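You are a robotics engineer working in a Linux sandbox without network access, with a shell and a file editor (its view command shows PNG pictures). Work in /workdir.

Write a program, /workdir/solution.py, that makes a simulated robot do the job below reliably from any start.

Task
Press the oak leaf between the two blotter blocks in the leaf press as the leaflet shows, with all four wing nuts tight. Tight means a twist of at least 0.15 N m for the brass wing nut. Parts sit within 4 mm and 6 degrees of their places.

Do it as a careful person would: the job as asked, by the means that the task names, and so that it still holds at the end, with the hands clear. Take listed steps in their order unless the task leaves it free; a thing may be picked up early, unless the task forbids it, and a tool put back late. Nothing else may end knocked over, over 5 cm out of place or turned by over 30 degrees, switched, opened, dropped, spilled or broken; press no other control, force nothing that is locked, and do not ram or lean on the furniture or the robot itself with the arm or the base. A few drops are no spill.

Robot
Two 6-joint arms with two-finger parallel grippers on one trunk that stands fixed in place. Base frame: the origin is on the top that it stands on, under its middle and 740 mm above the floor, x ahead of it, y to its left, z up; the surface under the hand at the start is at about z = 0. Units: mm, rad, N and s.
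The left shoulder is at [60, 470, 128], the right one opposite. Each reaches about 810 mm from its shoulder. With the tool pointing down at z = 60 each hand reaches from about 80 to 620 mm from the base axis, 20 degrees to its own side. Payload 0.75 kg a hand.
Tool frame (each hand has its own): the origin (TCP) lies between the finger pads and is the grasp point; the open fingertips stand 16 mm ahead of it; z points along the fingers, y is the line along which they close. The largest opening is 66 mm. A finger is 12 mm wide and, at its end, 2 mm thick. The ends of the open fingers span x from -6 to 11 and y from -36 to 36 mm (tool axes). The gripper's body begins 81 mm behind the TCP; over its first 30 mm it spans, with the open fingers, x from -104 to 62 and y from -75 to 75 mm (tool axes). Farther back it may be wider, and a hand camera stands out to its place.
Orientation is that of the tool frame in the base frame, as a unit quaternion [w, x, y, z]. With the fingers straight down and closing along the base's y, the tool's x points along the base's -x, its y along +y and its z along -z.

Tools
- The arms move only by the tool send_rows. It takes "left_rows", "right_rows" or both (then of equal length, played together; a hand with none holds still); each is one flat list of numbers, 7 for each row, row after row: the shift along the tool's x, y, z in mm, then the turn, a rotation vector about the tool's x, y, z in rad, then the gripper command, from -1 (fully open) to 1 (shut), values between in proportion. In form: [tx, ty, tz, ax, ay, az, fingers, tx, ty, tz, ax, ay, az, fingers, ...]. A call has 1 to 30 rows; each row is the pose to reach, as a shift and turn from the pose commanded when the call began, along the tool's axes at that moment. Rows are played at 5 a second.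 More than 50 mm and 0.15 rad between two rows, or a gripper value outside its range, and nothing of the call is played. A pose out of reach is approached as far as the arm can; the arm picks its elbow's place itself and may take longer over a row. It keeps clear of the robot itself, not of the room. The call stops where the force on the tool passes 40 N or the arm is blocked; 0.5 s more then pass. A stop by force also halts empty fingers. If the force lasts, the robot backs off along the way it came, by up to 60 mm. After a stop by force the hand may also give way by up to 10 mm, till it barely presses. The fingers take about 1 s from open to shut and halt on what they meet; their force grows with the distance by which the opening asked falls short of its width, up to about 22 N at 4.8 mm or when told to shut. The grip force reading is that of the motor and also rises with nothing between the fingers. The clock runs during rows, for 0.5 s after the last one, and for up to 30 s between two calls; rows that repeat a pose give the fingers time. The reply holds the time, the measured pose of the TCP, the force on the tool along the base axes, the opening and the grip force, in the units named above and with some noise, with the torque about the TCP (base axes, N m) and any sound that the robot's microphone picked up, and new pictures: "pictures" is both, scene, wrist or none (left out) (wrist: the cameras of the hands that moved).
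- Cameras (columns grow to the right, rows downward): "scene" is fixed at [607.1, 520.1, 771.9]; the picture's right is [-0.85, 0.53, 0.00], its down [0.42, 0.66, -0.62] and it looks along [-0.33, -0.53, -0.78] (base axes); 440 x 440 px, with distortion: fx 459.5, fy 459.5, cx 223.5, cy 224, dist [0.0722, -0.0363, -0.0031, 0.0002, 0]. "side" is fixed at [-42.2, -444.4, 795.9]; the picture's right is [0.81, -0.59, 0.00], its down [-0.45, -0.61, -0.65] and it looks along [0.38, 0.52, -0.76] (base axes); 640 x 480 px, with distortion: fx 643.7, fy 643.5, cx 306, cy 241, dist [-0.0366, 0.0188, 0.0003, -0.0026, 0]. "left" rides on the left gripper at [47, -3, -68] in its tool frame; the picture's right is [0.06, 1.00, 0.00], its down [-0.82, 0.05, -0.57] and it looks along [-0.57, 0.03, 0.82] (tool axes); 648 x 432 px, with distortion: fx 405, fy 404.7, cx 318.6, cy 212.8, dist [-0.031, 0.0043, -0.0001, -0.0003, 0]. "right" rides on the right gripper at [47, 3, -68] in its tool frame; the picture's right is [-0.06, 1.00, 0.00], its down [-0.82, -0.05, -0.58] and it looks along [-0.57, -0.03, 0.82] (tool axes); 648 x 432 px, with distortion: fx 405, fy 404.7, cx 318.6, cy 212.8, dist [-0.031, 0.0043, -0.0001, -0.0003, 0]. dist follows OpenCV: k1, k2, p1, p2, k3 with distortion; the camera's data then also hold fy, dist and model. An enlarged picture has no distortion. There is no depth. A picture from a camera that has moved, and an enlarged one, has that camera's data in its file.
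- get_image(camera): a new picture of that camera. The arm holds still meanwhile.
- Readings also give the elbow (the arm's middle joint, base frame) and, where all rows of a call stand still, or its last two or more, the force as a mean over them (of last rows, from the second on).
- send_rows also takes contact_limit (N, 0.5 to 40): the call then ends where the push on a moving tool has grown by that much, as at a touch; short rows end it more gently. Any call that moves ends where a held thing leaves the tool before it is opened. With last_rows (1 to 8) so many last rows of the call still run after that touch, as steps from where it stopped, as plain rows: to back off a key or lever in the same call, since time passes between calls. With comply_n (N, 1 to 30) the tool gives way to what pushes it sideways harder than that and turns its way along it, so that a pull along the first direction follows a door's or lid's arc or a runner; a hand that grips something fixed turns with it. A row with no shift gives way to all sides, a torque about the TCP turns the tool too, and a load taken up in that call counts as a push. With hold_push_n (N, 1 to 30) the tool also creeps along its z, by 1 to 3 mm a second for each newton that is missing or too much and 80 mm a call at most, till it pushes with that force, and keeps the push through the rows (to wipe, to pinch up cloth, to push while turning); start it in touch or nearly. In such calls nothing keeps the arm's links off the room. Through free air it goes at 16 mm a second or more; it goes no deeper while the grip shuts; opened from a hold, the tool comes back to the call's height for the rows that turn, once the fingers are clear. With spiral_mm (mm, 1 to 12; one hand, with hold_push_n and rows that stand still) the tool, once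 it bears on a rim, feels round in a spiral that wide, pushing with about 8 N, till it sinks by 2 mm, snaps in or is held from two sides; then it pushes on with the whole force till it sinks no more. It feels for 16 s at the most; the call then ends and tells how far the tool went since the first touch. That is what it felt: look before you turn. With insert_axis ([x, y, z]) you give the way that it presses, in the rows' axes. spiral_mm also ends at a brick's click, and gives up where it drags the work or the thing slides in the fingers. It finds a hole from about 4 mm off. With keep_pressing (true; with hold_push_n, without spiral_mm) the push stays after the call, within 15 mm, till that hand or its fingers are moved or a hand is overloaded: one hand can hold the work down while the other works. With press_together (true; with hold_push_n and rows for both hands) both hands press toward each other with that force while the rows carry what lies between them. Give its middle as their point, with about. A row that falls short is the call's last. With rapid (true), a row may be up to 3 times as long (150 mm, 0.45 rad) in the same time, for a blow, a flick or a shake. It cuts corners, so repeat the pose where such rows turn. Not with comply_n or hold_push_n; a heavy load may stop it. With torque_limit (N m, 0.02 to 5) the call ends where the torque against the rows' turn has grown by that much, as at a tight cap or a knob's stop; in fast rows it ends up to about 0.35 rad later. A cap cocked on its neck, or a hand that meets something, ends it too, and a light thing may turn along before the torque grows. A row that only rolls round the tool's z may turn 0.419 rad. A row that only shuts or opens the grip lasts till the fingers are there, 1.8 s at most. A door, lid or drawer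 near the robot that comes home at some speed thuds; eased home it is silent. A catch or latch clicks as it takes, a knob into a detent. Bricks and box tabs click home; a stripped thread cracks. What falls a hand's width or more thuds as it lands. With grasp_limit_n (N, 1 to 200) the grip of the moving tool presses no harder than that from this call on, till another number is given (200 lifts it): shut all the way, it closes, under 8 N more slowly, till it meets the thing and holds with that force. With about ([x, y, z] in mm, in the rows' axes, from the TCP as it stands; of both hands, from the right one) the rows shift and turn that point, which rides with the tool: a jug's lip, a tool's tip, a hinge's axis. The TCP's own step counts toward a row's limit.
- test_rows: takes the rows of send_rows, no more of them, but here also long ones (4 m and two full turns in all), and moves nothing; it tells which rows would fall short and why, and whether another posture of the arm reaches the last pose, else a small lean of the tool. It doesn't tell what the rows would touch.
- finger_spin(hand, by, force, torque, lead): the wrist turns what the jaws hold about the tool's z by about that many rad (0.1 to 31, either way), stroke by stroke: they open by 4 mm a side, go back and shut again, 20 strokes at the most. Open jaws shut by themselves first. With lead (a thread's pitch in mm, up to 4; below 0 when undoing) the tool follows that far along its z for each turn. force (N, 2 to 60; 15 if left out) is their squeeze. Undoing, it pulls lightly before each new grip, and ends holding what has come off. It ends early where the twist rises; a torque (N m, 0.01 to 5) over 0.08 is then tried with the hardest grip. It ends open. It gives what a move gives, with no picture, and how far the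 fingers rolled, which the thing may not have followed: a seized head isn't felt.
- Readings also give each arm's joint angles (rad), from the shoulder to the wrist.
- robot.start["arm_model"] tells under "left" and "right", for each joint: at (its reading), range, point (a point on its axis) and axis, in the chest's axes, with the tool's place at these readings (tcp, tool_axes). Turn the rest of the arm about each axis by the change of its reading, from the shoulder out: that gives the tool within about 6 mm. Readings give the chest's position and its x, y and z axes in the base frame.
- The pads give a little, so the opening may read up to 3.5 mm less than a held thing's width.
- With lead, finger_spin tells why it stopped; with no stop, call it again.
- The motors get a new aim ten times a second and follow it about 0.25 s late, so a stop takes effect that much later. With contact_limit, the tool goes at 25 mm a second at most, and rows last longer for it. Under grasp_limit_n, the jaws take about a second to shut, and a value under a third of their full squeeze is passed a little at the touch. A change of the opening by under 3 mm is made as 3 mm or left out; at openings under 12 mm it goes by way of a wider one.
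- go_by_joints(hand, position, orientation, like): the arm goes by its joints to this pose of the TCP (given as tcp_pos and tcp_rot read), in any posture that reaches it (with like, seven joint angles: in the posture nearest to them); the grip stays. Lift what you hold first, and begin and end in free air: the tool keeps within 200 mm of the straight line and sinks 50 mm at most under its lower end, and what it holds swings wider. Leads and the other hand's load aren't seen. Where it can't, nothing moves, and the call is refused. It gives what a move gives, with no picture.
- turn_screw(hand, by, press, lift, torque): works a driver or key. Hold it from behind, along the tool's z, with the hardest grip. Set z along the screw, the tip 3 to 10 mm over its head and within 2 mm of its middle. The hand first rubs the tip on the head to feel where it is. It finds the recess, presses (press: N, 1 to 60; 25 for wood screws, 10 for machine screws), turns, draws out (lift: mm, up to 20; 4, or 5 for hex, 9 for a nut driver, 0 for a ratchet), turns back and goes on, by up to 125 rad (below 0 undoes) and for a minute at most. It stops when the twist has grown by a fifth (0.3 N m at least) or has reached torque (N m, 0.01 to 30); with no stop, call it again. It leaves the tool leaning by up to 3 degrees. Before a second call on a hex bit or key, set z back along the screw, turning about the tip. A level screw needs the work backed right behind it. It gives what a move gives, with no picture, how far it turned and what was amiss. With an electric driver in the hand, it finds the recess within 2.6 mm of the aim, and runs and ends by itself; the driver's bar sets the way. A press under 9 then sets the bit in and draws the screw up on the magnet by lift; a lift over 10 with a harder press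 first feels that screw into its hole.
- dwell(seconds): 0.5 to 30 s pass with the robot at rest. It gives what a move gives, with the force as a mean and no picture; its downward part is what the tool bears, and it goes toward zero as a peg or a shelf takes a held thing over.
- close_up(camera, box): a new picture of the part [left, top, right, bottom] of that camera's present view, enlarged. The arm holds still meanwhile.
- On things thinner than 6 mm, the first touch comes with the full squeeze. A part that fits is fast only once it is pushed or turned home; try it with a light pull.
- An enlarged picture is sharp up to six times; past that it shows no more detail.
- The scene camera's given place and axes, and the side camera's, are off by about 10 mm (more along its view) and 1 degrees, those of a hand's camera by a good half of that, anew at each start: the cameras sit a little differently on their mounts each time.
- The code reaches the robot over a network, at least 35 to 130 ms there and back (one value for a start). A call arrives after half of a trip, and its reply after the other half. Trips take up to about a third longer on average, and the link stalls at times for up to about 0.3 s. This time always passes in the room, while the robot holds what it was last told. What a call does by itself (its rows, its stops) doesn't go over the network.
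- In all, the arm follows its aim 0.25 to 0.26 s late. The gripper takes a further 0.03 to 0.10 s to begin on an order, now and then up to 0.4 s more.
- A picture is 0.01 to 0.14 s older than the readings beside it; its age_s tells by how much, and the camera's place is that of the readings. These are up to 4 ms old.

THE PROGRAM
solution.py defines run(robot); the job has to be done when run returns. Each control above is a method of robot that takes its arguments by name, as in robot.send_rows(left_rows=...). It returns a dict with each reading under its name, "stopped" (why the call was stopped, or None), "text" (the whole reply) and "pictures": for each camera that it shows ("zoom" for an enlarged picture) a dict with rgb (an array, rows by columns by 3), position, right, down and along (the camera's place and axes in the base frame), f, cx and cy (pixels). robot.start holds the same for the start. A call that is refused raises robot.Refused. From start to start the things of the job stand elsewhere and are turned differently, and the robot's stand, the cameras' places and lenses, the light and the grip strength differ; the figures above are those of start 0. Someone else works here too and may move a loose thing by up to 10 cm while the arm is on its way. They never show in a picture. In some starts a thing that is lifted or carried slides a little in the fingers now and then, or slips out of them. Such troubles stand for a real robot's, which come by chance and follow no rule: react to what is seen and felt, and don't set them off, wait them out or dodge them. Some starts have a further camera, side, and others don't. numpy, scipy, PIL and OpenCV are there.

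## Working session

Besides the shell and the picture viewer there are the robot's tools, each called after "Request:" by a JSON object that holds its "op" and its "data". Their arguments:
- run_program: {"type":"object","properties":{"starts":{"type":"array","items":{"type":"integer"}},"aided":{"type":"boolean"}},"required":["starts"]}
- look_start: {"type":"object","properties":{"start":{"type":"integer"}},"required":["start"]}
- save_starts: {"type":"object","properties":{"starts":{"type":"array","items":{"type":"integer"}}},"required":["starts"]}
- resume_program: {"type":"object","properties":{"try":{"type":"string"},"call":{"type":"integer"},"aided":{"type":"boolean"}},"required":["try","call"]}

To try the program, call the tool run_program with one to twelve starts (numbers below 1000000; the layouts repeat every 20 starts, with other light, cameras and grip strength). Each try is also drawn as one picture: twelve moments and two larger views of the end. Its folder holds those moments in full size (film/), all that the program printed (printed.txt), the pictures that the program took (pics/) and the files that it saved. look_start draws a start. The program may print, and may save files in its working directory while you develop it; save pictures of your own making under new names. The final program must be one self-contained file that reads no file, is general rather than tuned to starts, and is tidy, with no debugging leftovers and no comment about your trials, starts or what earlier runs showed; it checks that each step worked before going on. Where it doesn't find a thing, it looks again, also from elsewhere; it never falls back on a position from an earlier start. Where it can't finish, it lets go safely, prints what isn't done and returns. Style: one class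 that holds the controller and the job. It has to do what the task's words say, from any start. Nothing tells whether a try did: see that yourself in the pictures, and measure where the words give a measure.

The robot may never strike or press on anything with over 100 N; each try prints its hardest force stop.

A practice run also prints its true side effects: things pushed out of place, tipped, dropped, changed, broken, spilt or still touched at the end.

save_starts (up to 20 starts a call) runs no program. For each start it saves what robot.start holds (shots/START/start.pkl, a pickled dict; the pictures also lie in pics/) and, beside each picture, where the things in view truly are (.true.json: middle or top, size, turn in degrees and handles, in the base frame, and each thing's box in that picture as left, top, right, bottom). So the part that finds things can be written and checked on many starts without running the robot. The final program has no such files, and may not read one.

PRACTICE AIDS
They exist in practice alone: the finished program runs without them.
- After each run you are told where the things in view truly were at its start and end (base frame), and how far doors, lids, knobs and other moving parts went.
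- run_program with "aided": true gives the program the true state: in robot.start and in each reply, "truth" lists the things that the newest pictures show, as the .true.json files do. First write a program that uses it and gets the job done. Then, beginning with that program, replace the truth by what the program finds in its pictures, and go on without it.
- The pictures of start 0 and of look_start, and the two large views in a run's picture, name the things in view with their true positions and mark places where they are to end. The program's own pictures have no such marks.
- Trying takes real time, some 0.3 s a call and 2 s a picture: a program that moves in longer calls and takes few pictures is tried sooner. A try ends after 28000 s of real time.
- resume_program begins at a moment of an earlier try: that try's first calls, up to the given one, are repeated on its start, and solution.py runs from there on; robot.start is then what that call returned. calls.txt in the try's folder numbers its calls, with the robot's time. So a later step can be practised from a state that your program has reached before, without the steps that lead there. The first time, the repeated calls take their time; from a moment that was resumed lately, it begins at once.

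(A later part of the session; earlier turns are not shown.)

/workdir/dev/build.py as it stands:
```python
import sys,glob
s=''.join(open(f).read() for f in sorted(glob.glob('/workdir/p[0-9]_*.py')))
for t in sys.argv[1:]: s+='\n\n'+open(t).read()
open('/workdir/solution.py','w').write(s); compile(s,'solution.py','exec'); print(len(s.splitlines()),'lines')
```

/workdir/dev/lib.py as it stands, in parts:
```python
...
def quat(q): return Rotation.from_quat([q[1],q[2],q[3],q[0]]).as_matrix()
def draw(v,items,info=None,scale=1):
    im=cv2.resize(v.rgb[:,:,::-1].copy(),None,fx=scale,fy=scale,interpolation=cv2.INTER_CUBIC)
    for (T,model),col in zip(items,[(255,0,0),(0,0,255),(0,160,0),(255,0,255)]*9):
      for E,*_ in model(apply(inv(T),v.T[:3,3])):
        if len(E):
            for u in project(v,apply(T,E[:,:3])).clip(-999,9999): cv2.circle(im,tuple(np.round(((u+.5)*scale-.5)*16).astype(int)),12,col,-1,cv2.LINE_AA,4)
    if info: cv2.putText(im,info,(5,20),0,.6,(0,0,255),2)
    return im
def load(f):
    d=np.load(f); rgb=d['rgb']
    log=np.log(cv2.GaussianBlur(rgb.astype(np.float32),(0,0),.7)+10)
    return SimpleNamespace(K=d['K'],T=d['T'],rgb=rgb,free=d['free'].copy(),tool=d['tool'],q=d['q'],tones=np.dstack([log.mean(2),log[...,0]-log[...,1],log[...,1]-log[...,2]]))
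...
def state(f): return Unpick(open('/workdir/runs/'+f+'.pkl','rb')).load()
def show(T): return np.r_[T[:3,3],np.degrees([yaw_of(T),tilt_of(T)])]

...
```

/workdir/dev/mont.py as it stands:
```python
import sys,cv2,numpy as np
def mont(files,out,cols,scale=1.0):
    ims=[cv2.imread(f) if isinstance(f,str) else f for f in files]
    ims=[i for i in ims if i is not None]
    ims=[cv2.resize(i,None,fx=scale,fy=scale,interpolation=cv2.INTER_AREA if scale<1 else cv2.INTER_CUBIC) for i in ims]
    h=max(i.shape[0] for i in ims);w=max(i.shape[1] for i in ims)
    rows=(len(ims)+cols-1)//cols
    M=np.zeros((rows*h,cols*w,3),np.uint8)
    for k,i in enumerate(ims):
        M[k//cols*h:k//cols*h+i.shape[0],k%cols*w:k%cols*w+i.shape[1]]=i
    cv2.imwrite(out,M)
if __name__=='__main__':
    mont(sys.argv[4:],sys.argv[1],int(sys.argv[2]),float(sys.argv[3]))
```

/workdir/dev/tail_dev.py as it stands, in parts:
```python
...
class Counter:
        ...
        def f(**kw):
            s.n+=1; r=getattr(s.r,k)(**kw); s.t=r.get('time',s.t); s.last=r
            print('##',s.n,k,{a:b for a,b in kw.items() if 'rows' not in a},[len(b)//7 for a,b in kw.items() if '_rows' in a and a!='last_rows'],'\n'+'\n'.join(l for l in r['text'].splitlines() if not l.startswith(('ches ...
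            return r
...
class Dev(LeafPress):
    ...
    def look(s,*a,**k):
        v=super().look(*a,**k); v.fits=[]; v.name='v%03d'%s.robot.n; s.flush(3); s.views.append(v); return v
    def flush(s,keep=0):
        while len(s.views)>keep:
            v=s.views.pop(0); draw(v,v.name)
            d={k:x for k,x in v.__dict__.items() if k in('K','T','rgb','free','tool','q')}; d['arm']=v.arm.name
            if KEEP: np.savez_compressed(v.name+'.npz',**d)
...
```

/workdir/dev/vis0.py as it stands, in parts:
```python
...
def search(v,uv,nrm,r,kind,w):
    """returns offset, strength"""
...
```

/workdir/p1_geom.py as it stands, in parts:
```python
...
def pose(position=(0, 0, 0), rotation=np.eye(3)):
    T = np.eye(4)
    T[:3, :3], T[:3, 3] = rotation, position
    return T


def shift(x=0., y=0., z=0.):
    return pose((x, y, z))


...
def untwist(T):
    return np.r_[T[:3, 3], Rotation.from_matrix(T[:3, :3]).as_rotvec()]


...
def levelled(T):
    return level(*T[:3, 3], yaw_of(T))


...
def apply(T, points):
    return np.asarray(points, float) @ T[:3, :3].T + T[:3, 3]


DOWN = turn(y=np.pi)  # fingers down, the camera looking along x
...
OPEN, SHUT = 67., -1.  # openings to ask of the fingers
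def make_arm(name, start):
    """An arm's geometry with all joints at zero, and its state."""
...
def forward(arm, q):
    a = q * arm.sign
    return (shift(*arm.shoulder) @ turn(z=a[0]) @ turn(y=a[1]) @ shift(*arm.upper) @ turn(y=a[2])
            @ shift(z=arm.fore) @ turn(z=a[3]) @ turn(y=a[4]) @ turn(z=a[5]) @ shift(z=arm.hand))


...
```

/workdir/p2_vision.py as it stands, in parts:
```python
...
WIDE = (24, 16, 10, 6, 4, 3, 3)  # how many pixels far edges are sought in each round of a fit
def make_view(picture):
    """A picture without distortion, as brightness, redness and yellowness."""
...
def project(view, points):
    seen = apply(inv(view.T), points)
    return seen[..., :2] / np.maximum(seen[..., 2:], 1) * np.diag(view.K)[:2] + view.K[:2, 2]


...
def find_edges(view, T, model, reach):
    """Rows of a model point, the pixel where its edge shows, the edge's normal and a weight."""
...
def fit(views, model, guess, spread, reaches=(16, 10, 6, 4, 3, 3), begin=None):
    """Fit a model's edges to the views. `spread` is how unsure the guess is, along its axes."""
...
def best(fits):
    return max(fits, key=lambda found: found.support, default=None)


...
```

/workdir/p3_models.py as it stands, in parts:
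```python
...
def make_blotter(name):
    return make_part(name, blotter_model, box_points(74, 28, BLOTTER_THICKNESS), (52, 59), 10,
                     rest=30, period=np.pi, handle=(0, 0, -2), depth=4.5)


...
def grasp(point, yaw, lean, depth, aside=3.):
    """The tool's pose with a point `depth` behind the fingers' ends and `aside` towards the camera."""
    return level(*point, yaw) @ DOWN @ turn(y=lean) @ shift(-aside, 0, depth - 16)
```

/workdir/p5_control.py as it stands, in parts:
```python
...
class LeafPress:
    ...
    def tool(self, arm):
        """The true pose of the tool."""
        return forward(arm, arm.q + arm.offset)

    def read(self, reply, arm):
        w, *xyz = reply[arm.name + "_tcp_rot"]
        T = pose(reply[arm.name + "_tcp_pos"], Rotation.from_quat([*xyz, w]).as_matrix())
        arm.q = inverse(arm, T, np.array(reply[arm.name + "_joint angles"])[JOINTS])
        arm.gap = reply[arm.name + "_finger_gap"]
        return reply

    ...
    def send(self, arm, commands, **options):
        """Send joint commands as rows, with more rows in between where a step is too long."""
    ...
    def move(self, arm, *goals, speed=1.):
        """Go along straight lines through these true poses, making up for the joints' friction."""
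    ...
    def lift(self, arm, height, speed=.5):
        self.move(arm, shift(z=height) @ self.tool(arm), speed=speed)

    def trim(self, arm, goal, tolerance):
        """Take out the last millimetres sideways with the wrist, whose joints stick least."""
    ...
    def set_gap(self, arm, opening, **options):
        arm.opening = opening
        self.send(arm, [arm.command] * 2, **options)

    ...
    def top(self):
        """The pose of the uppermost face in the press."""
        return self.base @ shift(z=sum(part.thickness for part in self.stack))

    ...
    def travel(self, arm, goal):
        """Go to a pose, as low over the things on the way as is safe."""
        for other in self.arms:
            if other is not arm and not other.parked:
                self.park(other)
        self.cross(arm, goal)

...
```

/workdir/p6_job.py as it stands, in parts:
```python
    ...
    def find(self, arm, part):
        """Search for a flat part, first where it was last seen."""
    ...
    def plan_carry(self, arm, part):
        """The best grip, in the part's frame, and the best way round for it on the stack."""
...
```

Request:
{"op": "run_program", "data": {"starts": [0,11,18,19]}}

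```text
start 0: the program ran to its end; ended at 255 s after 122 calls; force stops 0; side effects: none; picture: runs/021_start0/film.png
truly, at the start (base frame, mm): leaf press base middle [333.0, 8.0, 40.0], turned 13.0 degrees; blotter block middle [268.0, 281.0, 26.0], turned -91.0 degrees; blotter block middle [448.0, 279.0, 26.0], turned -91.0 degrees; orange oak leaf middle [358.0, 285.0, 22.0], turned -91.0 degrees; press top plate middle [282.0, -194.0, 43.0], turned -91.0 degrees; brass wing nut middle [388.0, -155.0, 20.0], turned -91.0 degrees; brass wing nut middle [458.0, -156.0, 20.0], turned -91.0 degrees; brass wing nut middle [387.0, -235.0, 20.0], turned -91.0 degrees; brass wing nut middle [457.0, -236.0, 20.0], turned -91.0 degrees; press parts board middle [360.0, 45.0, 11.0], turned -91.0 degrees; leaf press leaflet middle [618.0, 46.0, 133.0], turned -90.0 degrees
truly, at the end (base frame, mm): leaf press base middle [307.0, -12.0, 40.0], turned 13.0 degrees; blotter block middle [265.0, 289.0, 26.0], turned -91.0 degrees; blotter block middle [448.0, 279.0, 26.0], turned -91.0 degrees; orange oak leaf middle [358.0, 285.0, 22.0], turned -91.0 degrees; press top plate middle [282.0, -195.0, 43.0], turned -90.0 degrees; brass wing nut middle [388.0, -155.0, 20.0], turned -91.0 degrees; brass wing nut middle [458.0, -156.0, 20.0], turned -91.0 degrees; brass wing nut middle [387.0, -235.0, 20.0], turned -91.0 degrees; brass wing nut middle [457.0, -236.0, 20.0], turned -91.0 degrees; striped runner middle [391.0, 529.0, 15.0], its own corners [[391.0, 505.0, 1.0], [244.0, 578.0, 25.0], [261.0, 447.0, 1.0], [548.0, 497.0, 1.0]], 25% lying open; press parts board middle [360.0, 45.0, 11.0], turned -91.0 degrees
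misfit0 0.6888443421427138 11 [325.93   7.63  29.95  13.4    0.  ]
misfit 0.6869102978641174 11 [325.91   7.63  29.93  13.4    0.  ]
saved cal call 31 t 81.8
pull [-24. -20.   0.] 2 right 609.1831287737448
 short [-5.59  0.79  0.  ]
 short [ 2.8  -0.18  0.  ]
 find press 0.98 273 [301.19 -12.83  29.93  13.08   0.  ]
blotter 1 [262.21 279.13  30.81  89.59   3.84]
 refit 1.0 57 [ 2.39  1.39 -0.49  0.05  0.42  0.18]
 at [ 0.47  0.16 -1.17]
 held blotter 1 0.91 [-2.15 -0.31 -0.4  -0.22  0.39 -0.16] 55.3
 press 0.71 17 [-1.06 -0.6  -0.22]
TROUBLE the press is not where it was 63
blotter 1 [260.76 282.71  32.36  89.57   0.44]
 refit 1.0 57 [ 1.68  0.88 -2.14 -0.1   0.36  0.21]
 at [ 0.02  0.18 -1.14]
 held blotter 1 0.94 [-2.45  0.05 -0.18 -0.18  0.4  -0.29] 55.4
 press 0.67 18 [-1.33 -0.76 -0.14]
TROUBLE the press is not where it was 87
blotter 1 [259.32 285.64  32.13  89.72   0.49]
 refit 1.0 57 [ 1.43  0.65 -2.16 -0.03  0.39  0.09]
 at [ 0.34  0.01 -0.71]
 held blotter 1 0.94 [-2.06  0.27  0.05 -0.    0.46 -0.09] 55.4
 press 0.72 19 [-0.73 -0.47  0.17]
TROUBLE the press is not where it was 111

start 11: the program crashed; ended at 160 s after 79 calls; force stops 0; side effects: none; picture: runs/021_start11/film.png
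truly, at the start (base frame, mm): leaf press base middle [277.0, -8.0, 40.0], turned -179.0 degrees; blotter block middle [222.0, 228.0, 26.0], turned -93.0 degrees; blotter block middle [402.0, 220.0, 26.0], turned -93.0 degrees; orange oak leaf middle [312.0, 229.0, 22.0], turned -93.0 degrees; press top plate middle [221.0, -247.0, 43.0], turned -93.0 degrees; brass wing nut middle [328.0, -212.0, 20.0], turned -93.0 degrees; brass wing nut middle [398.0, -215.0, 20.0], turned -93.0 degrees; brass wing nut middle [340.0, -297.0, 16.0], turned 118.0 degrees; brass wing nut middle [394.0, -295.0, 20.0], turned -93.0 degrees; press parts board middle [306.0, -11.0, 11.0], turned -93.0 degrees; leaf press leaflet middle [575.0, -15.0, 133.0], turned -90.0 degrees
truly, at the end (base frame, mm): leaf press base middle [277.0, -8.0, 40.0], turned -179.0 degrees; blotter block middle [276.0, -7.0, 34.0], turned 1.0 degrees; blotter block middle [402.0, 220.0, 26.0], turned -93.0 degrees; orange oak leaf middle [325.0, 103.0, 10.0], turned -42.0 degrees; press top plate middle [221.0, -247.0, 43.0], turned -93.0 degrees; brass wing nut middle [328.0, -212.0, 20.0], turned -93.0 degrees; brass wing nut middle [398.0, -215.0, 20.0], turned -93.0 degrees; brass wing nut middle [340.0, -297.0, 16.0], turned 118.0 degrees; brass wing nut middle [394.0, -295.0, 20.0], turned -93.0 degrees; press parts board middle [306.0, -11.0, 11.0], turned -93.0 degrees; leaf press leaflet middle [575.0, -15.0, 133.0], turned -90.0 degrees; striped runner middle [341.0, 479.0, 15.0], its own corners [[341.0, 455.0, 1.0], [194.0, 528.0, 25.0], [211.0, 397.0, 1.0], [498.0, 447.0, 1.0]], 25% lying open
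0812 11 [270.92  -6.94  29.39   0.63   0.  ]
misfit 0.6997794502385102 11 [270.92  -6.94  29.39   0.63   0.  ]
saved cal call 30 t 80.9
blotter 1 [216.87 230.3   30.27  87.11   3.16]
 refit 1.0 59 [-0.76 -1.29 -1.53  0.2   0.49 -0.35]
 at [ 0.25  0.08 -1.44]
 held blotter 1 1.0 [ 1.14 -0.12  0.49  0.3   0.7   0.2 ] 55.4
 press 1.0 28 [-1.67  0.91  0.02]
 held blotter 1 0.98 [ 0.12 -0.02  0.02  0.06 -0.   -0.  ] 55.4
 press 0.9 70 [ 0.99  0.34 -0.12]
 put [-0.49 -0.13 -0.74 -0.27  0.08 -0.01]
 press 0.94 117 [ 0.31 -0.08  0.01]
 check 1.0 [ 0.1  -0.38 -0.54 -0.11]
leaf [306.39 224.63  23.63 -93.12   0.15]
 refit 0.85 110 [-1.29  1.38 -0.3   0.01  0.43 -0.29]
 at [ 0.73 -0.31 -0.68]
 held leaf 0.71 [-1.45 -0.21 -0.02 -0.29  0.05 -0.42] 43.7
 press 1.0 10 [-1.73  0.11  0.05]
TROUBLE the press is not where it was 76
Traceback (most recent call last):
  File "solution.py", line 1332, in run
    (J.close if part.model is plate_model else J.lay)(part); break
    ~~~~~~~~~~~~~~~~~~~~~~~~~~~~~~~~~~~~~~~~~~~~~~~~~^^^^^^
  File "solution.py", line 1037, in lay
    self.refit_press(self.inspect(arm))
    ~~~~~~~~~~~~~~~~^^^^^^^^^^^^^^^^^^^
  File "solution.py", line 947, in refit_press
    raise Trouble("the press is not where it was")
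<run_path>.Trouble: the press is not where it was

During handling of the above exception, another exception occurred:

Traceback (most recent call last):
  File "solution.py", line 1334, in run
    print('TROUBLE',e,J.robot.n); J.recover()
                                  ~~~~~~~~~^^
  File "solution.py", line 924, in recover
    self.cross(arm, shift(z=25) @ part.T @ inv(part.held))
    ~~~~~~~~~~^^^^^^^^^^^^^^^^^^^^^^^^^^^^^^^^^^^^^^^^^^^^
  File "solution.py", line 754, in cross
    self.move(arm, *[T for T, end in ((up, here), (over, goal)) if T[2, 3] > end[2, 3] + 2], goal)
    ~~~~~~~~~^^^^^^^^^^^^^^^^^^^^^^^^^^^^^^^^^^^^^^^^^^^^^^^^^^^^^^^^^^^^^^^^^^^^^^^^^^^^^^^^^^^^^
  File "solution.py", line 668, in move
    self.send(arm, commands)
    ~~~~~~~~~^^^^^^^^^^^^^^^
  File "solution.py", line 654, in send
    raise Trouble(f"the {arm.name} arm was stopped: {stopped}")
<run_path>.Trouble: the left arm was stopped: stopped in row 14 (left hand): the held thing left the tool; the commanded pose is now the measured one

start 18: the program ran to its end; ended at 265 s after 148 calls; force stops 0; side effects: none; picture: runs/021_start18/film.png
truly, at the start (base frame, mm): leaf press base middle [251.0, 48.0, 40.0], turned 66.0 degrees; blotter block middle [210.0, 255.0, 26.0], turned -89.0 degrees; blotter block middle [390.0, 258.0, 26.0], turned -89.0 degrees; orange oak leaf middle [300.0, 261.0, 22.0], turned -89.0 degrees; press top plate middle [239.0, -220.0, 43.0], turned -89.0 degrees; brass wing nut middle [343.0, -178.0, 20.0], turned -89.0 degrees; brass wing nut middle [413.0, -177.0, 20.0], turned -89.0 degrees; brass wing nut middle [345.0, -258.0, 20.0], turned -89.0 degrees; brass wing nut middle [415.0, -256.0, 20.0], turned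 -89.0 degrees; press parts board middle [310.0, 21.0, 11.0], turned -89.0 degrees; leaf press leaflet middle [575.0, -15.0, 133.0], turned -90.0 degrees; striped runner middle [341.0, 480.0, 15.0], its own corners [[341.0, 455.0, 1.0], [194.0, 528.0, 25.0], [211.0, 397.0, 1.0], [498.0, 448.0, 1.0]], 25% lying open
truly, at the end (base frame, mm): leaf press base middle [251.0, 48.0, 40.0], turned 66.0 degrees; blotter block middle [210.0, 255.0, 26.0], turned -89.0 degrees; blotter block middle [251.0, 50.0, 34.0], turned -114.0 degrees; orange oak leaf middle [276.0, 148.0, 48.0], turned -125.0 degrees; press top plate middle [239.0, -220.0, 43.0], turned -89.0 degrees; brass wing nut middle [343.0, -178.0, 20.0], turned -89.0 degrees; brass wing nut middle [413.0, -177.0, 20.0], turned -89.0 degrees; brass wing nut middle [345.0, -258.0, 20.0], turned -89.0 degrees; brass wing nut middle [415.0, -256.0, 20.0], turned -89.0 degrees; striped runner middle [341.0, 480.0, 15.0], its own corners [[341.0, 455.0, 1.0], [194.0, 528.0, 25.0], [211.0, 397.0, 1.0], [498.0, 448.0, 1.0]], 25% lying open; press parts board middle [310.0, 21.0, 11.0], turned -89.0 degrees
misfit0 0.5903251268785286 11 [255.32  48.67  30.3   66.12   0.  ]
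misfit 0.5906630382467453 11 [255.32  48.67  30.3   66.12   0.  ]
saved cal call 31 t 81.4
blotter 1 [394.16 258.8   31.56  91.15   3.84]
 refit 1.0 62 [ 0.17  0.55 -1.33 -0.11  0.34  0.18]
 at [ 0.1  -0.08 -0.4 ]
 held blotter 1 0.99 [-1.82  0.25  0.1  -0.2   0.5   0.03] 55.5
 press 0.76 28 [ 1.92  1.09 -0.6 ]
 held blotter 1 0.97 [ 0.29  0.03  0.1   0.    0.07 -0.02] 55.5
 press 0.79 54 [-0.59 -0.6   0.58]
 put [ 0.28  0.18 -0.99  0.46  0.03 -0.23]
 press 0.85 111 [-0.5  -0.14 -0.03]
 check 1.0 [ 2.31  0.57 -0.67 -0.24]
TROUBLE the blotter 1 does not sit in its place 57
blotter 1 [256.05  50.79  40.23  65.82   0.51]
 refit 1.0 63 [ 1.57  1.08 -1.75 -0.11  0.36 -0.02]
 at [-0.08 -0.68  0.16]
 held blotter 1 0.99 [-1.98  0.39  0.01 -0.04  0.46  0.05] 55.5
 press 0.77 30 [ 1.16  0.61 -0.41]
 held blotter 1 0.98 [ 0.21  0.03  0.09  0.    0.04 -0.01] 55.5
 press 0.69 48 [-1.25  0.13  0.79]
 put [ 0.12  0.21 -0.95  0.   -0.32 -0.15]
 press 0.83 109 [-0.22 -0.57 -0.38]
 check 1.0 [ 1.83  1.18 -0.72  0.2 ]
leaf [304.54 256.26  25.83 -88.71   0.35]
 refit 0.86 116 [-2.18 -1.04 -0.91  0.43  0.51  0.  ]
 at [-0.56 -0.35 -1.75]
 held leaf 0.78 [ 1.32 -0.87  0.21  0.57  0.2   0.9 ] 43.1
 press 1.0 20 [1.65 1.24 0.42]
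TROUBLE the press is not where it was 99
leaf [305.16 257.07  25.88 -88.68   0.13]
 refit 0.85 116 [-1.98 -0.54 -0.5   0.29  0.53 -0.09]
 at [0.14 0.49 0.63]
TROUBLE the left arm was stopped: stopped in row 10 (left hand): the held thing left the tool; the commanded pose is now the measured one 123
TROUBLE the leaf was not found 143

start 19: the program ran to its end; ended at 279 s after 162 calls; force stops 0; side effects: none; picture: runs/021_start19/film.png
truly, at the start (base frame, mm): leaf press base middle [251.0, 67.0, 40.0], turned 104.0 degrees; blotter block middle [212.0, 284.0, 26.0], turned -91.0 degrees; blotter block middle [392.0, 280.0, 26.0], turned -91.0 degrees; orange oak leaf middle [302.0, 287.0, 22.0], turned -91.0 degrees; press top plate middle [221.0, -191.0, 43.0], turned -91.0 degrees; brass wing nut middle [327.0, -154.0, 20.0], turned -91.0 degrees; brass wing nut middle [397.0, -155.0, 20.0], turned -91.0 degrees; brass wing nut middle [312.0, -249.0, 16.0], turned -128.0 degrees; brass wing nut middle [392.0, -263.0, 16.0], turned -113.0 degrees; press parts board middle [302.0, 47.0, 11.0], turned -91.0 degrees; leaf press leaflet middle [575.0, 35.0, 133.0], turned -90.0 degrees
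truly, at the end (base frame, mm): leaf press base middle [251.0, 67.0, 40.0], turned 104.0 degrees; blotter block middle [212.0, 284.0, 26.0], turned -91.0 degrees; blotter block middle [250.0, 68.0, 34.0], turned -76.0 degrees; orange oak leaf middle [298.0, 289.0, 22.0], turned -92.0 degrees; press top plate middle [221.0, -191.0, 43.0], turned -91.0 degrees; brass wing nut middle [327.0, -154.0, 20.0], turned -91.0 degrees; brass wing nut middle [397.0, -155.0, 20.0], turned -91.0 degrees; brass wing nut middle [312.0, -249.0, 16.0], turned -128.0 degrees; brass wing nut middle [392.0, -263.0, 16.0], turned -113.0 degrees; striped runner middle [341.0, 530.0, 15.0], its own corners [[341.0, 505.0, 1.0], [194.0, 578.0, 25.0], [211.0, 447.0, 1.0], [498.0, 498.0, 1.0]], 25% lying open; press parts board middle [302.0, 47.0, 11.0], turned -91.0 degrees; leaf press leaflet middle [575.0, 35.0, 133.0], turned -90.0 degrees
misfit0 0.7442528510983126 11 [249.22  69.3   29.25 104.88   0.  ]
misfit 0.7442836933754964 11 [249.22  69.3   29.25 104.88   0.  ]
saved cal call 31 t 83.0
blotter 1 [387.89 283.75  30.76  89.69   6.74]
 refit 1.0 60 [-0.06  0.63 -1.21 -0.14  0.18 -0.03]
 at [ 0.32 -0.2  -1.09]
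 held blotter 1 0.98 [-1.2  -0.06 -0.02 -0.12  0.49 -0.08] 55.5
 press 0.95 37 [0.31 1.55 0.27]
 held blotter 1 0.98 [ 0.02  0.07  0.12 -0.13 -0.09  0.04] 55.5
 press 0.74 59 [ 0.78  0.18 -0.15]
 put [ 0.03 -0.06  1.1  -0.1  -0.55 -0.18]
 press 0.97 118 [-0.67 -0.38 -0.19]
 check 1.0 [ 1.97  1.65 -0.28  0.03]
TROUBLE the blotter 1 does not sit in its place 58
blotter 1 [247.61  70.89  40.47 104.77   1.14]
 refit 1.0 60 [ 0.41  2.06 -2.56 -0.07  0.44  0.04]
 at [-0.03 -0.34 -0.21]
 held blotter 1 1.0 [-1.21  0.27 -0.23  0.11  0.62 -0.02] 55.5
 press 0.83 30 [ 0.85  0.04 -0.61]
 held blotter 1 1.0 [ 0.11  0.05  0.11 -0.06 -0.07  0.05] 55.5
 press 0.87 72 [-1.08  0.01  0.61]
 put [ 0.22 -0.42 -0.47  0.03 -0.18  0.02]
 press 0.96 117 [ 0.1  -0.15  0.01]
 check 1.0 [ 1.35  0.75 -0.35 -0.02]
leaf [298.5  284.68  24.17 -90.46   0.85]
 refit 0.79 104 [-0.89 -0.97 -0.09  0.46  0.39  0.08]
 at [-0.45 -0.01 -0.7 ]
 held leaf 0.76 [ 1.17 -0.16  0.06 -0.29  0.17  1.28] 43.2
 press 1.0 19 [ 1.68  0.91 -0.02]
TROUBLE the press is not where it was 101
leaf [297.98 284.92  24.05 -90.71   1.44]
 refit 0.78 104 [-0.57 -1.51  0.19  0.42  0.53 -0.01]
 at [ 0.41 -0.42 -1.26]
 held leaf 0.8 [ 1.42  0.73 -0.59  0.03  0.2   0.66] 43.2
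 press 1.0 21 [0.93 0.42 0.08]
TROUBLE the press is not where it was 126
leaf [295.77 286.06  23.94 -90.94   1.  ]
 refit 0.76 100 [-0.68 -1.    0.21  0.32  0.44  0.13]
 at [0.19 0.46 0.17]
 held leaf 0.76 [ 1.96  1.38 -0.4   0.13 -0.09  0.94] 42.9
 press 1.0 21 [1.12 0.56 0.08]
TROUBLE the press is not where it was 151
```

```bash
cd /workdir && ls runs/021_start18/*.npz | xargs -n1 basename | tr '\n' ' '; cat > dev/t7.py <<'EOF'
exec(open('/workdir/dev/lib.py').read())
def detail(v,T,model):
    rows=find_edges(v,T,model,3); miss=((project(v,apply(T,rows[:,:3]))-rows[:,3:5])*rows[:,5:7]).sum(1)
    for name,m in(('y+',rows[:,1]>27.9),('y-',rows[:,1]<-27.9),('end',abs(rows[:,0])>73.9)):
        print('  ',name,rows[m,0 if name!='end' else 1][::3].round(),miss[m][::3].round(1))
import sys
R='/workdir/runs/021_start18/'
ims=[]
for f,z in((sys.argv[1],45),(sys.argv[2],0),(sys.argv[3],0)):
    v=load(R+f+'.npz')
    G=best(fit([v],blotter_model,v.tool@inv(shift(z=z)@grasp((0,0,-2),0,0,4.5,4)),[3,3,2,.06,.06,.06],WIDE) for y in(0,))
    print(f,G.share,untwist(inv(v.tool)@G.T@DOWN)*[1,1,1,57,57,57],show(G.T),np.sqrt(np.diag(inv(G.information)))*[1,1,1,57,57,57]); detail(v,G.T,blotter_model)
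    ims.append(draw(v,[(G.T,blotter_model)],f,2)[400:,300:1000])
cv2.imwrite('dev/m1.png',np.hstack(ims))
EOF
grep get_image runs/021_start18/calls.txt | sed -n 14,20p
```

```text
v002.npz v004.npz v007.npz v010.npz v013.npz v015.npz v017.npz v019.npz v023.npz v025.npz v027.npz v029.npz v031.npz v034.npz v036.npz v047.npz v049.npz v057.npz v064.npz v067.npz v076.npz v078.npz v086.npz v088.npz v090.npz v099.npz v113.npz v115.npz v131.npz v133.npz v135.npz v137.npz v139.npz v141.npz v143.npz 34 94.3 s get_image
36 97.7 s get_image
47 111.2 s get_image
49 113.7 s get_image
57 122.0 s get_image
64 135.1 s get_image
67 144.4 s get_image
```

```bash
cd /workdir && python3 dev/t7.py v036 v047 v049
```

```text
v036 1.0 [ 4.28 -1.45 54.54 -0.36 -0.36 -0.41] [393.6  258.98  30.22 -88.68   0.38] [0.3  0.06 0.13 0.41 0.23 0.06]
   y+ [ 68.  56.  44.  32.  20.   8.  -4. -16. -28.] [-0.   0.   0.1 -0.   0.2  0.1 -0.1 -0.2 -0. ]
   y- [-28. -16.  -4.   8.  20.  32.  44.  56.  68.] [-0.1 -0.1  0.   0.1 -0.  -0.1  0.   0.  -0.1]
   end [-22. -10.   2.  14.] [-0.1 -0.1  0.2  0. ]
v047 0.9898731468254395 [ 3.05  0.1   9.8  -0.14 -0.04 -0.31] [ 214.22   67.92   95.35 -113.96    0.44] [0.24 0.05 0.06 0.25 0.1  0.04]
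   y+ [ 68.  56.  44.  32.  20. -12. -24. -36.] [ 0.1  0.1 -0.2 -0.1 -0.  -0.1  0.1  0. ]
   y- [-32. -20.   8.  20.  32.  44.  56.  68.] [ 0.1 -0.  -1.  -0.  -0.1 -0.   0.   0. ]
   end [-22. -10.   2.  14.] [-0.1  0.1 -0.  -0.1]
v049 0.9734282767592054 [ 3.35  0.07  9.7  -0.14 -0.11 -0.29] [ 256.26   52.92   52.41 -114.49    0.15] [0.25 0.05 0.06 0.25 0.1  0.04]
   y+ [ 68.  56.  44.  32.  20. -12. -24. -36.] [ 0.1  0.1 -0.   0.1 -0.2  0.1  0.1  0. ]
   y- [-32. -20.  12.  24.  36.  48.  60.] [ 0.  -0.1 -0.   0.2  0.1  0.  -1.5]
   end [-22. -10.   2.  14.] [-0.2  0.1  0.  -0.1]
```

View /workdir/dev/m1.png

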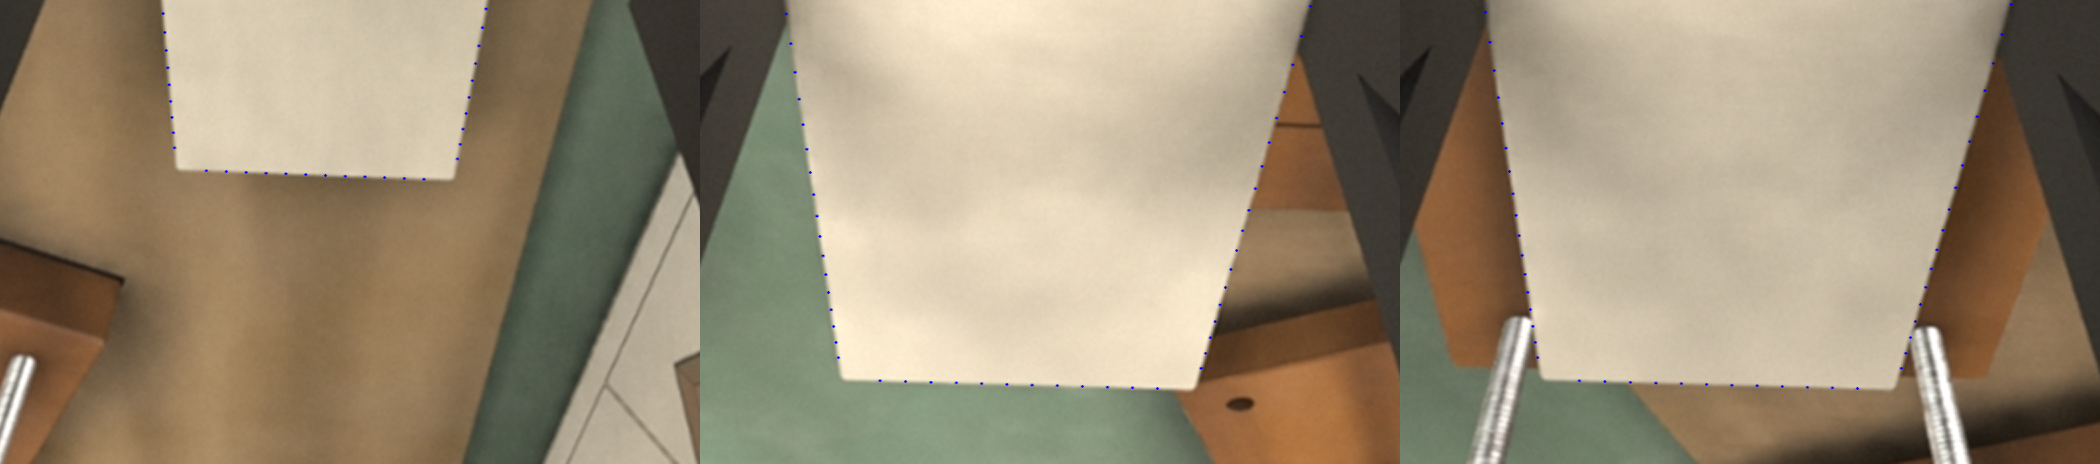

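```bash
cd /workdir && cat > dev/tail_a.py <<'EOF'
def run(robot):
    J=Dev.load(robot,'021_start18/cal'); arm=J.left
    try:
        part=make_blotter('b'); J.find(arm,part); grip,place=J.plan_carry(arm,part)
        def see(tag):
            v=J.look(arm); f=fit([v],part.model,part.T if not arm.load else v.tool@part.held,[5,5,2,.015,.015,.05],WIDE)
            print(tag.ljust(10),round(f.share,2),show(f.T),untwist(inv(levelled(f.T))@f.T)[3:5]*57,'tool',v.tool[:3,3],'in tool',untwist(inv(v.tool)@f.T)[:3],(arm.command-arm.q)*1e3); return f
        J.travel(arm,shift(z=45)@part.T@grip); f=see('hover'); part.T=levelled(f.T)
        J.send(arm,[arm.command]*3); see('still')
        J.move(arm,shift(z=14)@part.T@grip); see('14')
        J.move(arm,part.T@grip,speed=.3); see('down')
        J.trim(arm,part.T@grip,.5); see('trim')
        J.set_gap(arm,SHUT,grasp_limit_n=10); f=see('shut'); part.held=inv(J.tool(arm))@f.T; arm.load=part
        J.lift(arm,22); see('lift')
        G=J.top()@place
        J.travel(arm,shift(z=58)@G@inv(part.held)); see('over')
        J.move(arm,shift(z=13)@G@inv(part.held),speed=.7); see('13')
        J.move(arm,shift(z=2.5)@G@inv(part.held),speed=.3); see('down')
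        J.trim(arm,shift(z=2.5)@G@inv(part.held),.5); f=see('trim'); part.T=G; arm.load=None
        J.set_gap(arm,OPEN,grasp_limit_n=200); see('open')
        J.lift(arm,12,.3); see('12'); J.lift(arm,40); see('52'); J.send(arm,[arm.command]*3); see('still')
        print(show(G))
    finally: J.flush()
EOF
python3 dev/build.py dev/tail_dev.py dev/tail_a.py
```

```text
1345 lines
```

Request:
{"op": "resume_program", "data": {"try": "021_start18", "call": 31}}

```text
start 18: the program ran to its end; ended at 118 s after 37 calls; force stops 0; side effects: none; picture: runs/022_start18/film.png
truly, at the start (base frame, mm): leaf press base middle [251.0, 48.0, 40.0], turned 66.0 degrees; blotter block middle [210.0, 255.0, 26.0], turned -89.0 degrees; blotter block middle [390.0, 258.0, 26.0], turned -89.0 degrees; orange oak leaf middle [300.0, 261.0, 22.0], turned -89.0 degrees; press top plate middle [239.0, -220.0, 43.0], turned -89.0 degrees; brass wing nut middle [343.0, -178.0, 20.0], turned -89.0 degrees; brass wing nut middle [413.0, -177.0, 20.0], turned -89.0 degrees; brass wing nut middle [345.0, -258.0, 20.0], turned -89.0 degrees; brass wing nut middle [415.0, -256.0, 20.0], turned -89.0 degrees; press parts board middle [310.0, 21.0, 11.0], turned -89.0 degrees; leaf press leaflet middle [575.0, -15.0, 133.0], turned -90.0 degrees; striped runner middle [341.0, 480.0, 15.0], its own corners [[341.0, 455.0, 1.0], [194.0, 528.0, 25.0], [211.0, 397.0, 1.0], [498.0, 448.0, 1.0]], 25% lying open
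truly, at the end (base frame, mm): leaf press base middle [251.0, 48.0, 40.0], turned 66.0 degrees; blotter block middle [210.0, 255.0, 26.0], turned -89.0 degrees; blotter block middle [252.0, 49.0, 34.0], turned -114.0 degrees; orange oak leaf middle [300.0, 261.0, 22.0], turned -89.0 degrees; press top plate middle [239.0, -220.0, 43.0], turned -89.0 degrees; brass wing nut middle [343.0, -178.0, 20.0], turned -89.0 degrees; brass wing nut middle [413.0, -177.0, 20.0], turned -89.0 degrees; brass wing nut middle [345.0, -258.0, 20.0], turned -89.0 degrees; brass wing nut middle [415.0, -256.0, 20.0], turned -89.0 degrees; press parts board middle [310.0, 21.0, 11.0], turned -89.0 degrees; leaf press leaflet middle [575.0, -15.0, 133.0], turned -90.0 degrees; striped runner middle [341.0, 480.0, 15.0], its own corners [[341.0, 455.0, 1.0], [194.0, 528.0, 25.0], [211.0, 397.0, 1.0], [498.0, 448.0, 1.0]], 25% lying open
3.89 258.86  31.42  91.01   4.38]
hover      1.0 [393.46 259.12  30.15  91.37   0.35] [-0.08  0.34] tool [394.87 254.94  85.08] in tool [ 4.34 -1.27 54.92] [ 0.36 -6.44 -0.07 -0.18 -1.07  5.02]
still      1.0 [393.38 259.02  30.24  91.32   0.38] [-0.17  0.33] tool [394.85 255.14  84.79] in tool [ 4.05 -1.3  54.54] [ 0.99 -6.78 -0.66 -0.71 -0.63  5.25]
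14         1.0 [393.73 259.21  30.55  91.3    0.34] [-0.03  0.33] tool [395.14 256.09  53.63] in tool [ 3.01 -1.29 23.1 ] [  4.52  -8.67   6.52   1.94 -10.91   0.67]
down       1.0 [393.5  258.73  30.68  91.31   0.38] [-0.12  0.36] tool [392.63 255.54  40.  ] in tool [3.18 0.97 9.32] [ 3.35 -1.47 -3.04  0.11 -6.09  6.49]
trim       1.0 [393.3  258.99  30.5   91.3    0.37] [0.01 0.37] tool [393.16 256.75  39.61] in tool [2.24 0.2  9.11] [  2.95 -14.28 -10.96  -0.28  -1.86   6.93]
shut       1.0 [393.3  258.71  30.58  91.05   0.43] [-0.01  0.43] tool [393.31 256.85  39.72] in tool [1.86 0.04 9.14] [  3.22 -14.   -10.98   0.08  -1.59   6.86]
lift       0.98 [392.72 259.64  53.2   91.01   0.29] [0.08 0.28] tool [392.74 257.69  62.35] in tool [1.93 0.05 9.15] [  2.67 -24.88 -15.63   1.97  -1.97   2.51]
over       0.95 [256.21  52.62  95.69  66.1    0.18] [-0.15 -0.09] tool [255.43  50.9  104.81] in tool [1.81 0.04 9.13] [  7.31   5.7  -35.89  -1.69  13.67   7.61]
13         0.98 [256.47  50.74  52.66  66.26   0.19] [-0.03 -0.19] tool [255.54  48.75  61.68] in tool [2.1  0.06 9.04] [ 4.7  -0.48 -5.74  1.85 -3.68  0.74]
down       1.0 [254.24  51.28  39.95  65.87   0.57] [ 0.53 -0.21] tool [253.43  49.34  48.98] in tool [2.01 0.05 9.05] [ 3.81 -4.09 -7.73 -0.25 -6.18  4.4 ]
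trim       1.0 [255.96  50.25  39.82  65.99   0.24] [0.22 0.11] tool [255.11  48.32  48.85] in tool [2.06 0.06 9.05] [  2.62 -18.08  -7.98  -1.18  -1.96   9.25]
open       1.0 [255.74  50.54  38.48  66.13   0.41] [-0.09  0.39] tool [255.06  48.75  48.92] in tool [ 1.85 -0.04 10.45] [  2.49 -16.76 -10.    -0.07  -1.31   1.89]
12         1.0 [256.08  50.64  38.53  66.13   0.42] [0.01 0.42] tool [254.56  50.45  60.35] in tool [ 0.55  1.53 21.82] [  3.12 -30.62 -19.32  -0.27  -0.21   2.34]
52         1.0 [256.03  50.64  38.78  66.15   0.54] [-0.13  0.52] tool [253.43  52.43  99.49] in tool [-1.19  3.67 60.67] [  2.2  -24.2  -30.36  -0.54  11.3    3.49]
still      1.0 [256.09  50.92  38.62  66.14   0.48] [0.06 0.48] tool [253.69  52.31 100.36] in tool [-0.83  3.25 61.72] [  2.58 -22.8  -29.58  -0.48  11.11   3.88]
[255.32  48.67  39.3   66.12   0.  ]
```

```bash
cd /workdir && cat > dev/t6.py <<'EOF'
exec(open('/workdir/dev/lib.py').read())
for k in (0,6,7,11,18,19):
    st=pickle.load(open(f'/workdir/shots/{k}/start.pkl','rb'))
    for name in('left','right'):
        arm=make_arm(name,st); v=make_view(st['pictures'][name]); 
        T=pose(st[name+'_tcp_pos'],quat(st[name+'_tcp_rot']))
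        print(k,name,untwist(inv(T)@forward(arm,arm.q))*[1,1,1,57,57,57],untwist(inv(T)@v.T)*[1,1,1,57,57,57],arm.shoulder,arm.upper,arm.fore,arm.hand)
print(st['left_tcp_pos'],st['left_tcp_rot'],st['arm_model']['left'])
EOF
python3 dev/t6.py; grep -A22 '^## 4[0-4] ' runs/022_start18/texts.txt | grep -E '^##|left_tcp|left_joint' ; python3 - <<'EOF'
exec(open('/workdir/dev/lib.py').read())
st=state('021_start18/cal'); arm=st['left']
import re
txt=open('/workdir/runs/022_start18/texts.txt').read().split('## ')[1:]
last=None
for b in txt:
    n=int(b.split()[0])
    if 'left_tcp_pos' in b:
        last=pose(eval(re.search(r'left_tcp_pos: (.*)',b)[1]),quat(eval(re.search(r'left_tcp_rot: (.*)',b)[1])))
    elif os.path.exists('/workdir/runs/022_start18/v%03d.npz'%n):
        v=load('/workdir/runs/022_start18/v%03d.npz'%n); print(n,untwist(inv(last)@forward(arm,v.q))*[1,1,1,57,57,57])
EOF
```

```text
0 left [ 0.03 -0.08  0.01 -0.04 -0.    0.04] [ 46.44  -1.75 -68.55 -28.03 -26.3   83.16] [ 60. 470. 128.] [ 59.53  -0.   300.08] 299.9302752329364 199.72128258360345
0 right [-0.04  0.04 -0.01 -0.01  0.01  0.01] [ 47.     2.7  -68.07 -26.78 -28.39  89.78] [  60. -470.  128.] [ 59.54   0.   300.07] 300.0046999582975 199.82443280734256
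6 left [ 0.04  0.03  0.12 -0.01  0.04 -0.02] [ 45.73  -2.37 -68.68 -27.92 -26.37  83.11] [ 60. 470. 128.] [ 59.58  -0.   300.02] 299.9645979065379 199.7320489237118
6 right [-0.07 -0.16  0.   -0.01 -0.02 -0.06] [ 47.29   2.72 -68.06 -26.74 -28.5   89.69] [  60. -470.  128.] [ 59.56   0.   300.01] 299.9953499830216 199.72566231442985
7 left [ 0.05  0.02  0.15  0.04  0.09 -0.02] [ 47.49  -3.49 -68.48 -27.94 -26.33  83.13] [ 60. 470. 128.] [ 59.46   0.   300.02] 300.0271487753021 199.72898151363282
7 right [-0.09  0.22 -0.12  0.02  0.12 -0.01] [ 46.64   3.24 -68.36 -26.72 -28.4   89.79] [  60. -470.  128.] [ 59.56   0.   300.03] 300.0534285755328 199.7172526756338
11 left [ 0.14 -0.15 -0.13 -0.02  0.03  0.06] [ 47.37  -4.12 -68.99 -27.94 -26.35  83.23] [ 60. 470. 128.] [ 59.51   0.   300.08] 300.03388141926337 199.73104958472064
11 right [-0.07 -0.13  0.1  -0.09  0.08 -0.1 ] [ 46.79   2.46 -68.06 -26.76 -28.32  89.76] [  60. -470.  128.] [ 59.57   0.   300.04] 300.0000666570676 199.7157415992738
18 left [-0.04 -0.32  0.02  0.03  0.05  0.05] [ 45.97  -2.41 -68.68 -27.92 -26.25  83.15] [ 60. 470. 128.] [ 59.53   0.   299.99] 299.9572302845859 199.726923156924
18 right [ 0.19 -0.15  0.04 -0.    0.02  0.01] [ 47.3    2.94 -67.86 -26.74 -28.33  89.75] [  60. -470.  128.] [ 59.57   0.   300.07] 299.9588971842556 199.72084260770603
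19 left [ 0.21  0.07  0.03 -0.06  0.08 -0.  ] [ 47.38  -1.72 -68.66 -28.02 -26.19  83.1 ] [ 60. 470. 128.] [ 59.54  -0.   300.06] 299.9482288669138 199.73467386362015
19 right [ 0.09 -0.03 -0.16  0.01  0.11 -0.06] [ 46.93   2.7  -68.26 -26.73 -28.28  89.65] [  60. -470.  128.] [ 59.51   0.   300.05] 300.07222465044805 199.72006994351617
[340.8, 89.7, 224.1] [-0.005, 0.003, 1.0, 0.007] {'at': [0.93497, 0.43459, 0.0, 0.9732, 0.00017, 1.75266, 0.92904], 'range': [[-3.05433, 3.05433], [-1.81514, 1.22173], [0.0, 0.0], [0.03491, 3.10669], [-3.05433, 3.05433], [-1.8326, 2.19911], [-3.05433, 3.05433]], 'point': [[60.0, 470.0, -48.0], [60.0, 470.0, 0.0], [60.0, 470.0, 0.0], [167.1, 324.9, 247.1], [284.3, 166.2, 279.6], [342.9, 86.8, 295.8], [341.7, 88.3, 191.1]], 'axis': [[0.0, 0.0, -1.0], [0.8045, 0.5939, 0.0], [0.0, 0.0, 0.0], [0.8045, 0.5939, 0.0], [-0.586, 0.7938, -0.1624], [0.8046, 0.5939, -0.0002], [0.0113, -0.0149, 0.9998]], 'slides': [False, False, False, False, False, False, False], 'tcp': [340.7, 89.8, 96.1], 'tool_axes': [[-0.9999, 0.0051, 0.0106], [0.0053, 0.9999, 0.0148], [-0.0105, 0.0149, -0.9998]]}
## 40 get_image {'camera': 'left'} [] 
## 41 send_rows {} [3] 
left_tcp_pos: [389.4, 258.1, 38.3]
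left_tcp_rot: [-0.008, 0.69, 0.724, 0.004]
left_joint angles: [0.578, 0.284, 0.0, 1.852, -0.012, 1.018, -0.941]
## 42 get_image {'camera': 'left'} [] 
## 43 send_rows {} [1] 
left_tcp_pos: [389.9, 258.4, 38.0]
left_tcp_rot: [-0.008, 0.688, 0.726, 0.005]
left_joint angles: [0.578, 0.284, 0.0, 1.854, -0.014, 1.016, -0.934]
## 44 send_rows {} [2] 
left_tcp_pos: [390.3, 258.6, 38.2]
left_tcp_rot: [-0.007, 0.689, 0.725, 0.004]
left_joint angles: [0.574, 0.284, 0.0, 1.854, -0.012, 1.016, -0.939]
## 45 get_image {'camera': 'left'} [] 
## 46 send_rows {'grasp_limit_n': 10} [2] 
34 [ 1.46 -0.09  0.48  0.13  0.08  0.14]
36 [ 1.69  0.01  0.17  0.11  0.04 -0.04]
38 [ 1.49 -0.21  0.06  0.15  0.03  0.09]
40 [ 1.51  0.31  0.16 -0.02  0.04  0.13]
42 [ 0.89  0.05 -0.27  0.1  -0.05  0.05]
45 [ 1.6  -0.29  0.03  0.1   0.02  0.05]
47 [ 1.6  -0.24  0.02  0.06  0.02  0.05]
49 [ 1.74 -0.05  0.2   0.08 -0.01  0.04]
51 [ 1.55 -0.02  0.19  0.1   0.01  0.12]
53 [ 1.89 -0.53  0.19  0.15  0.04  0.08]
55 [ 1.74 -0.22  0.15  0.17  0.12  0.19]
60 [ 1.46 -0.05 -0.03  0.11  0.08  0.07]
62 [ 1.59 -0.34 -0.09  0.13  0.03  0.1 ]
64 [ 1.82  0.05 -0.08  0.16 -0.02  0.06]
66 [ 1.63 -0.05 -0.31  0.12 -0.05  0.06]
68 [ 1.86 -0.19  0.03  0.16  0.1   0.06]
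```

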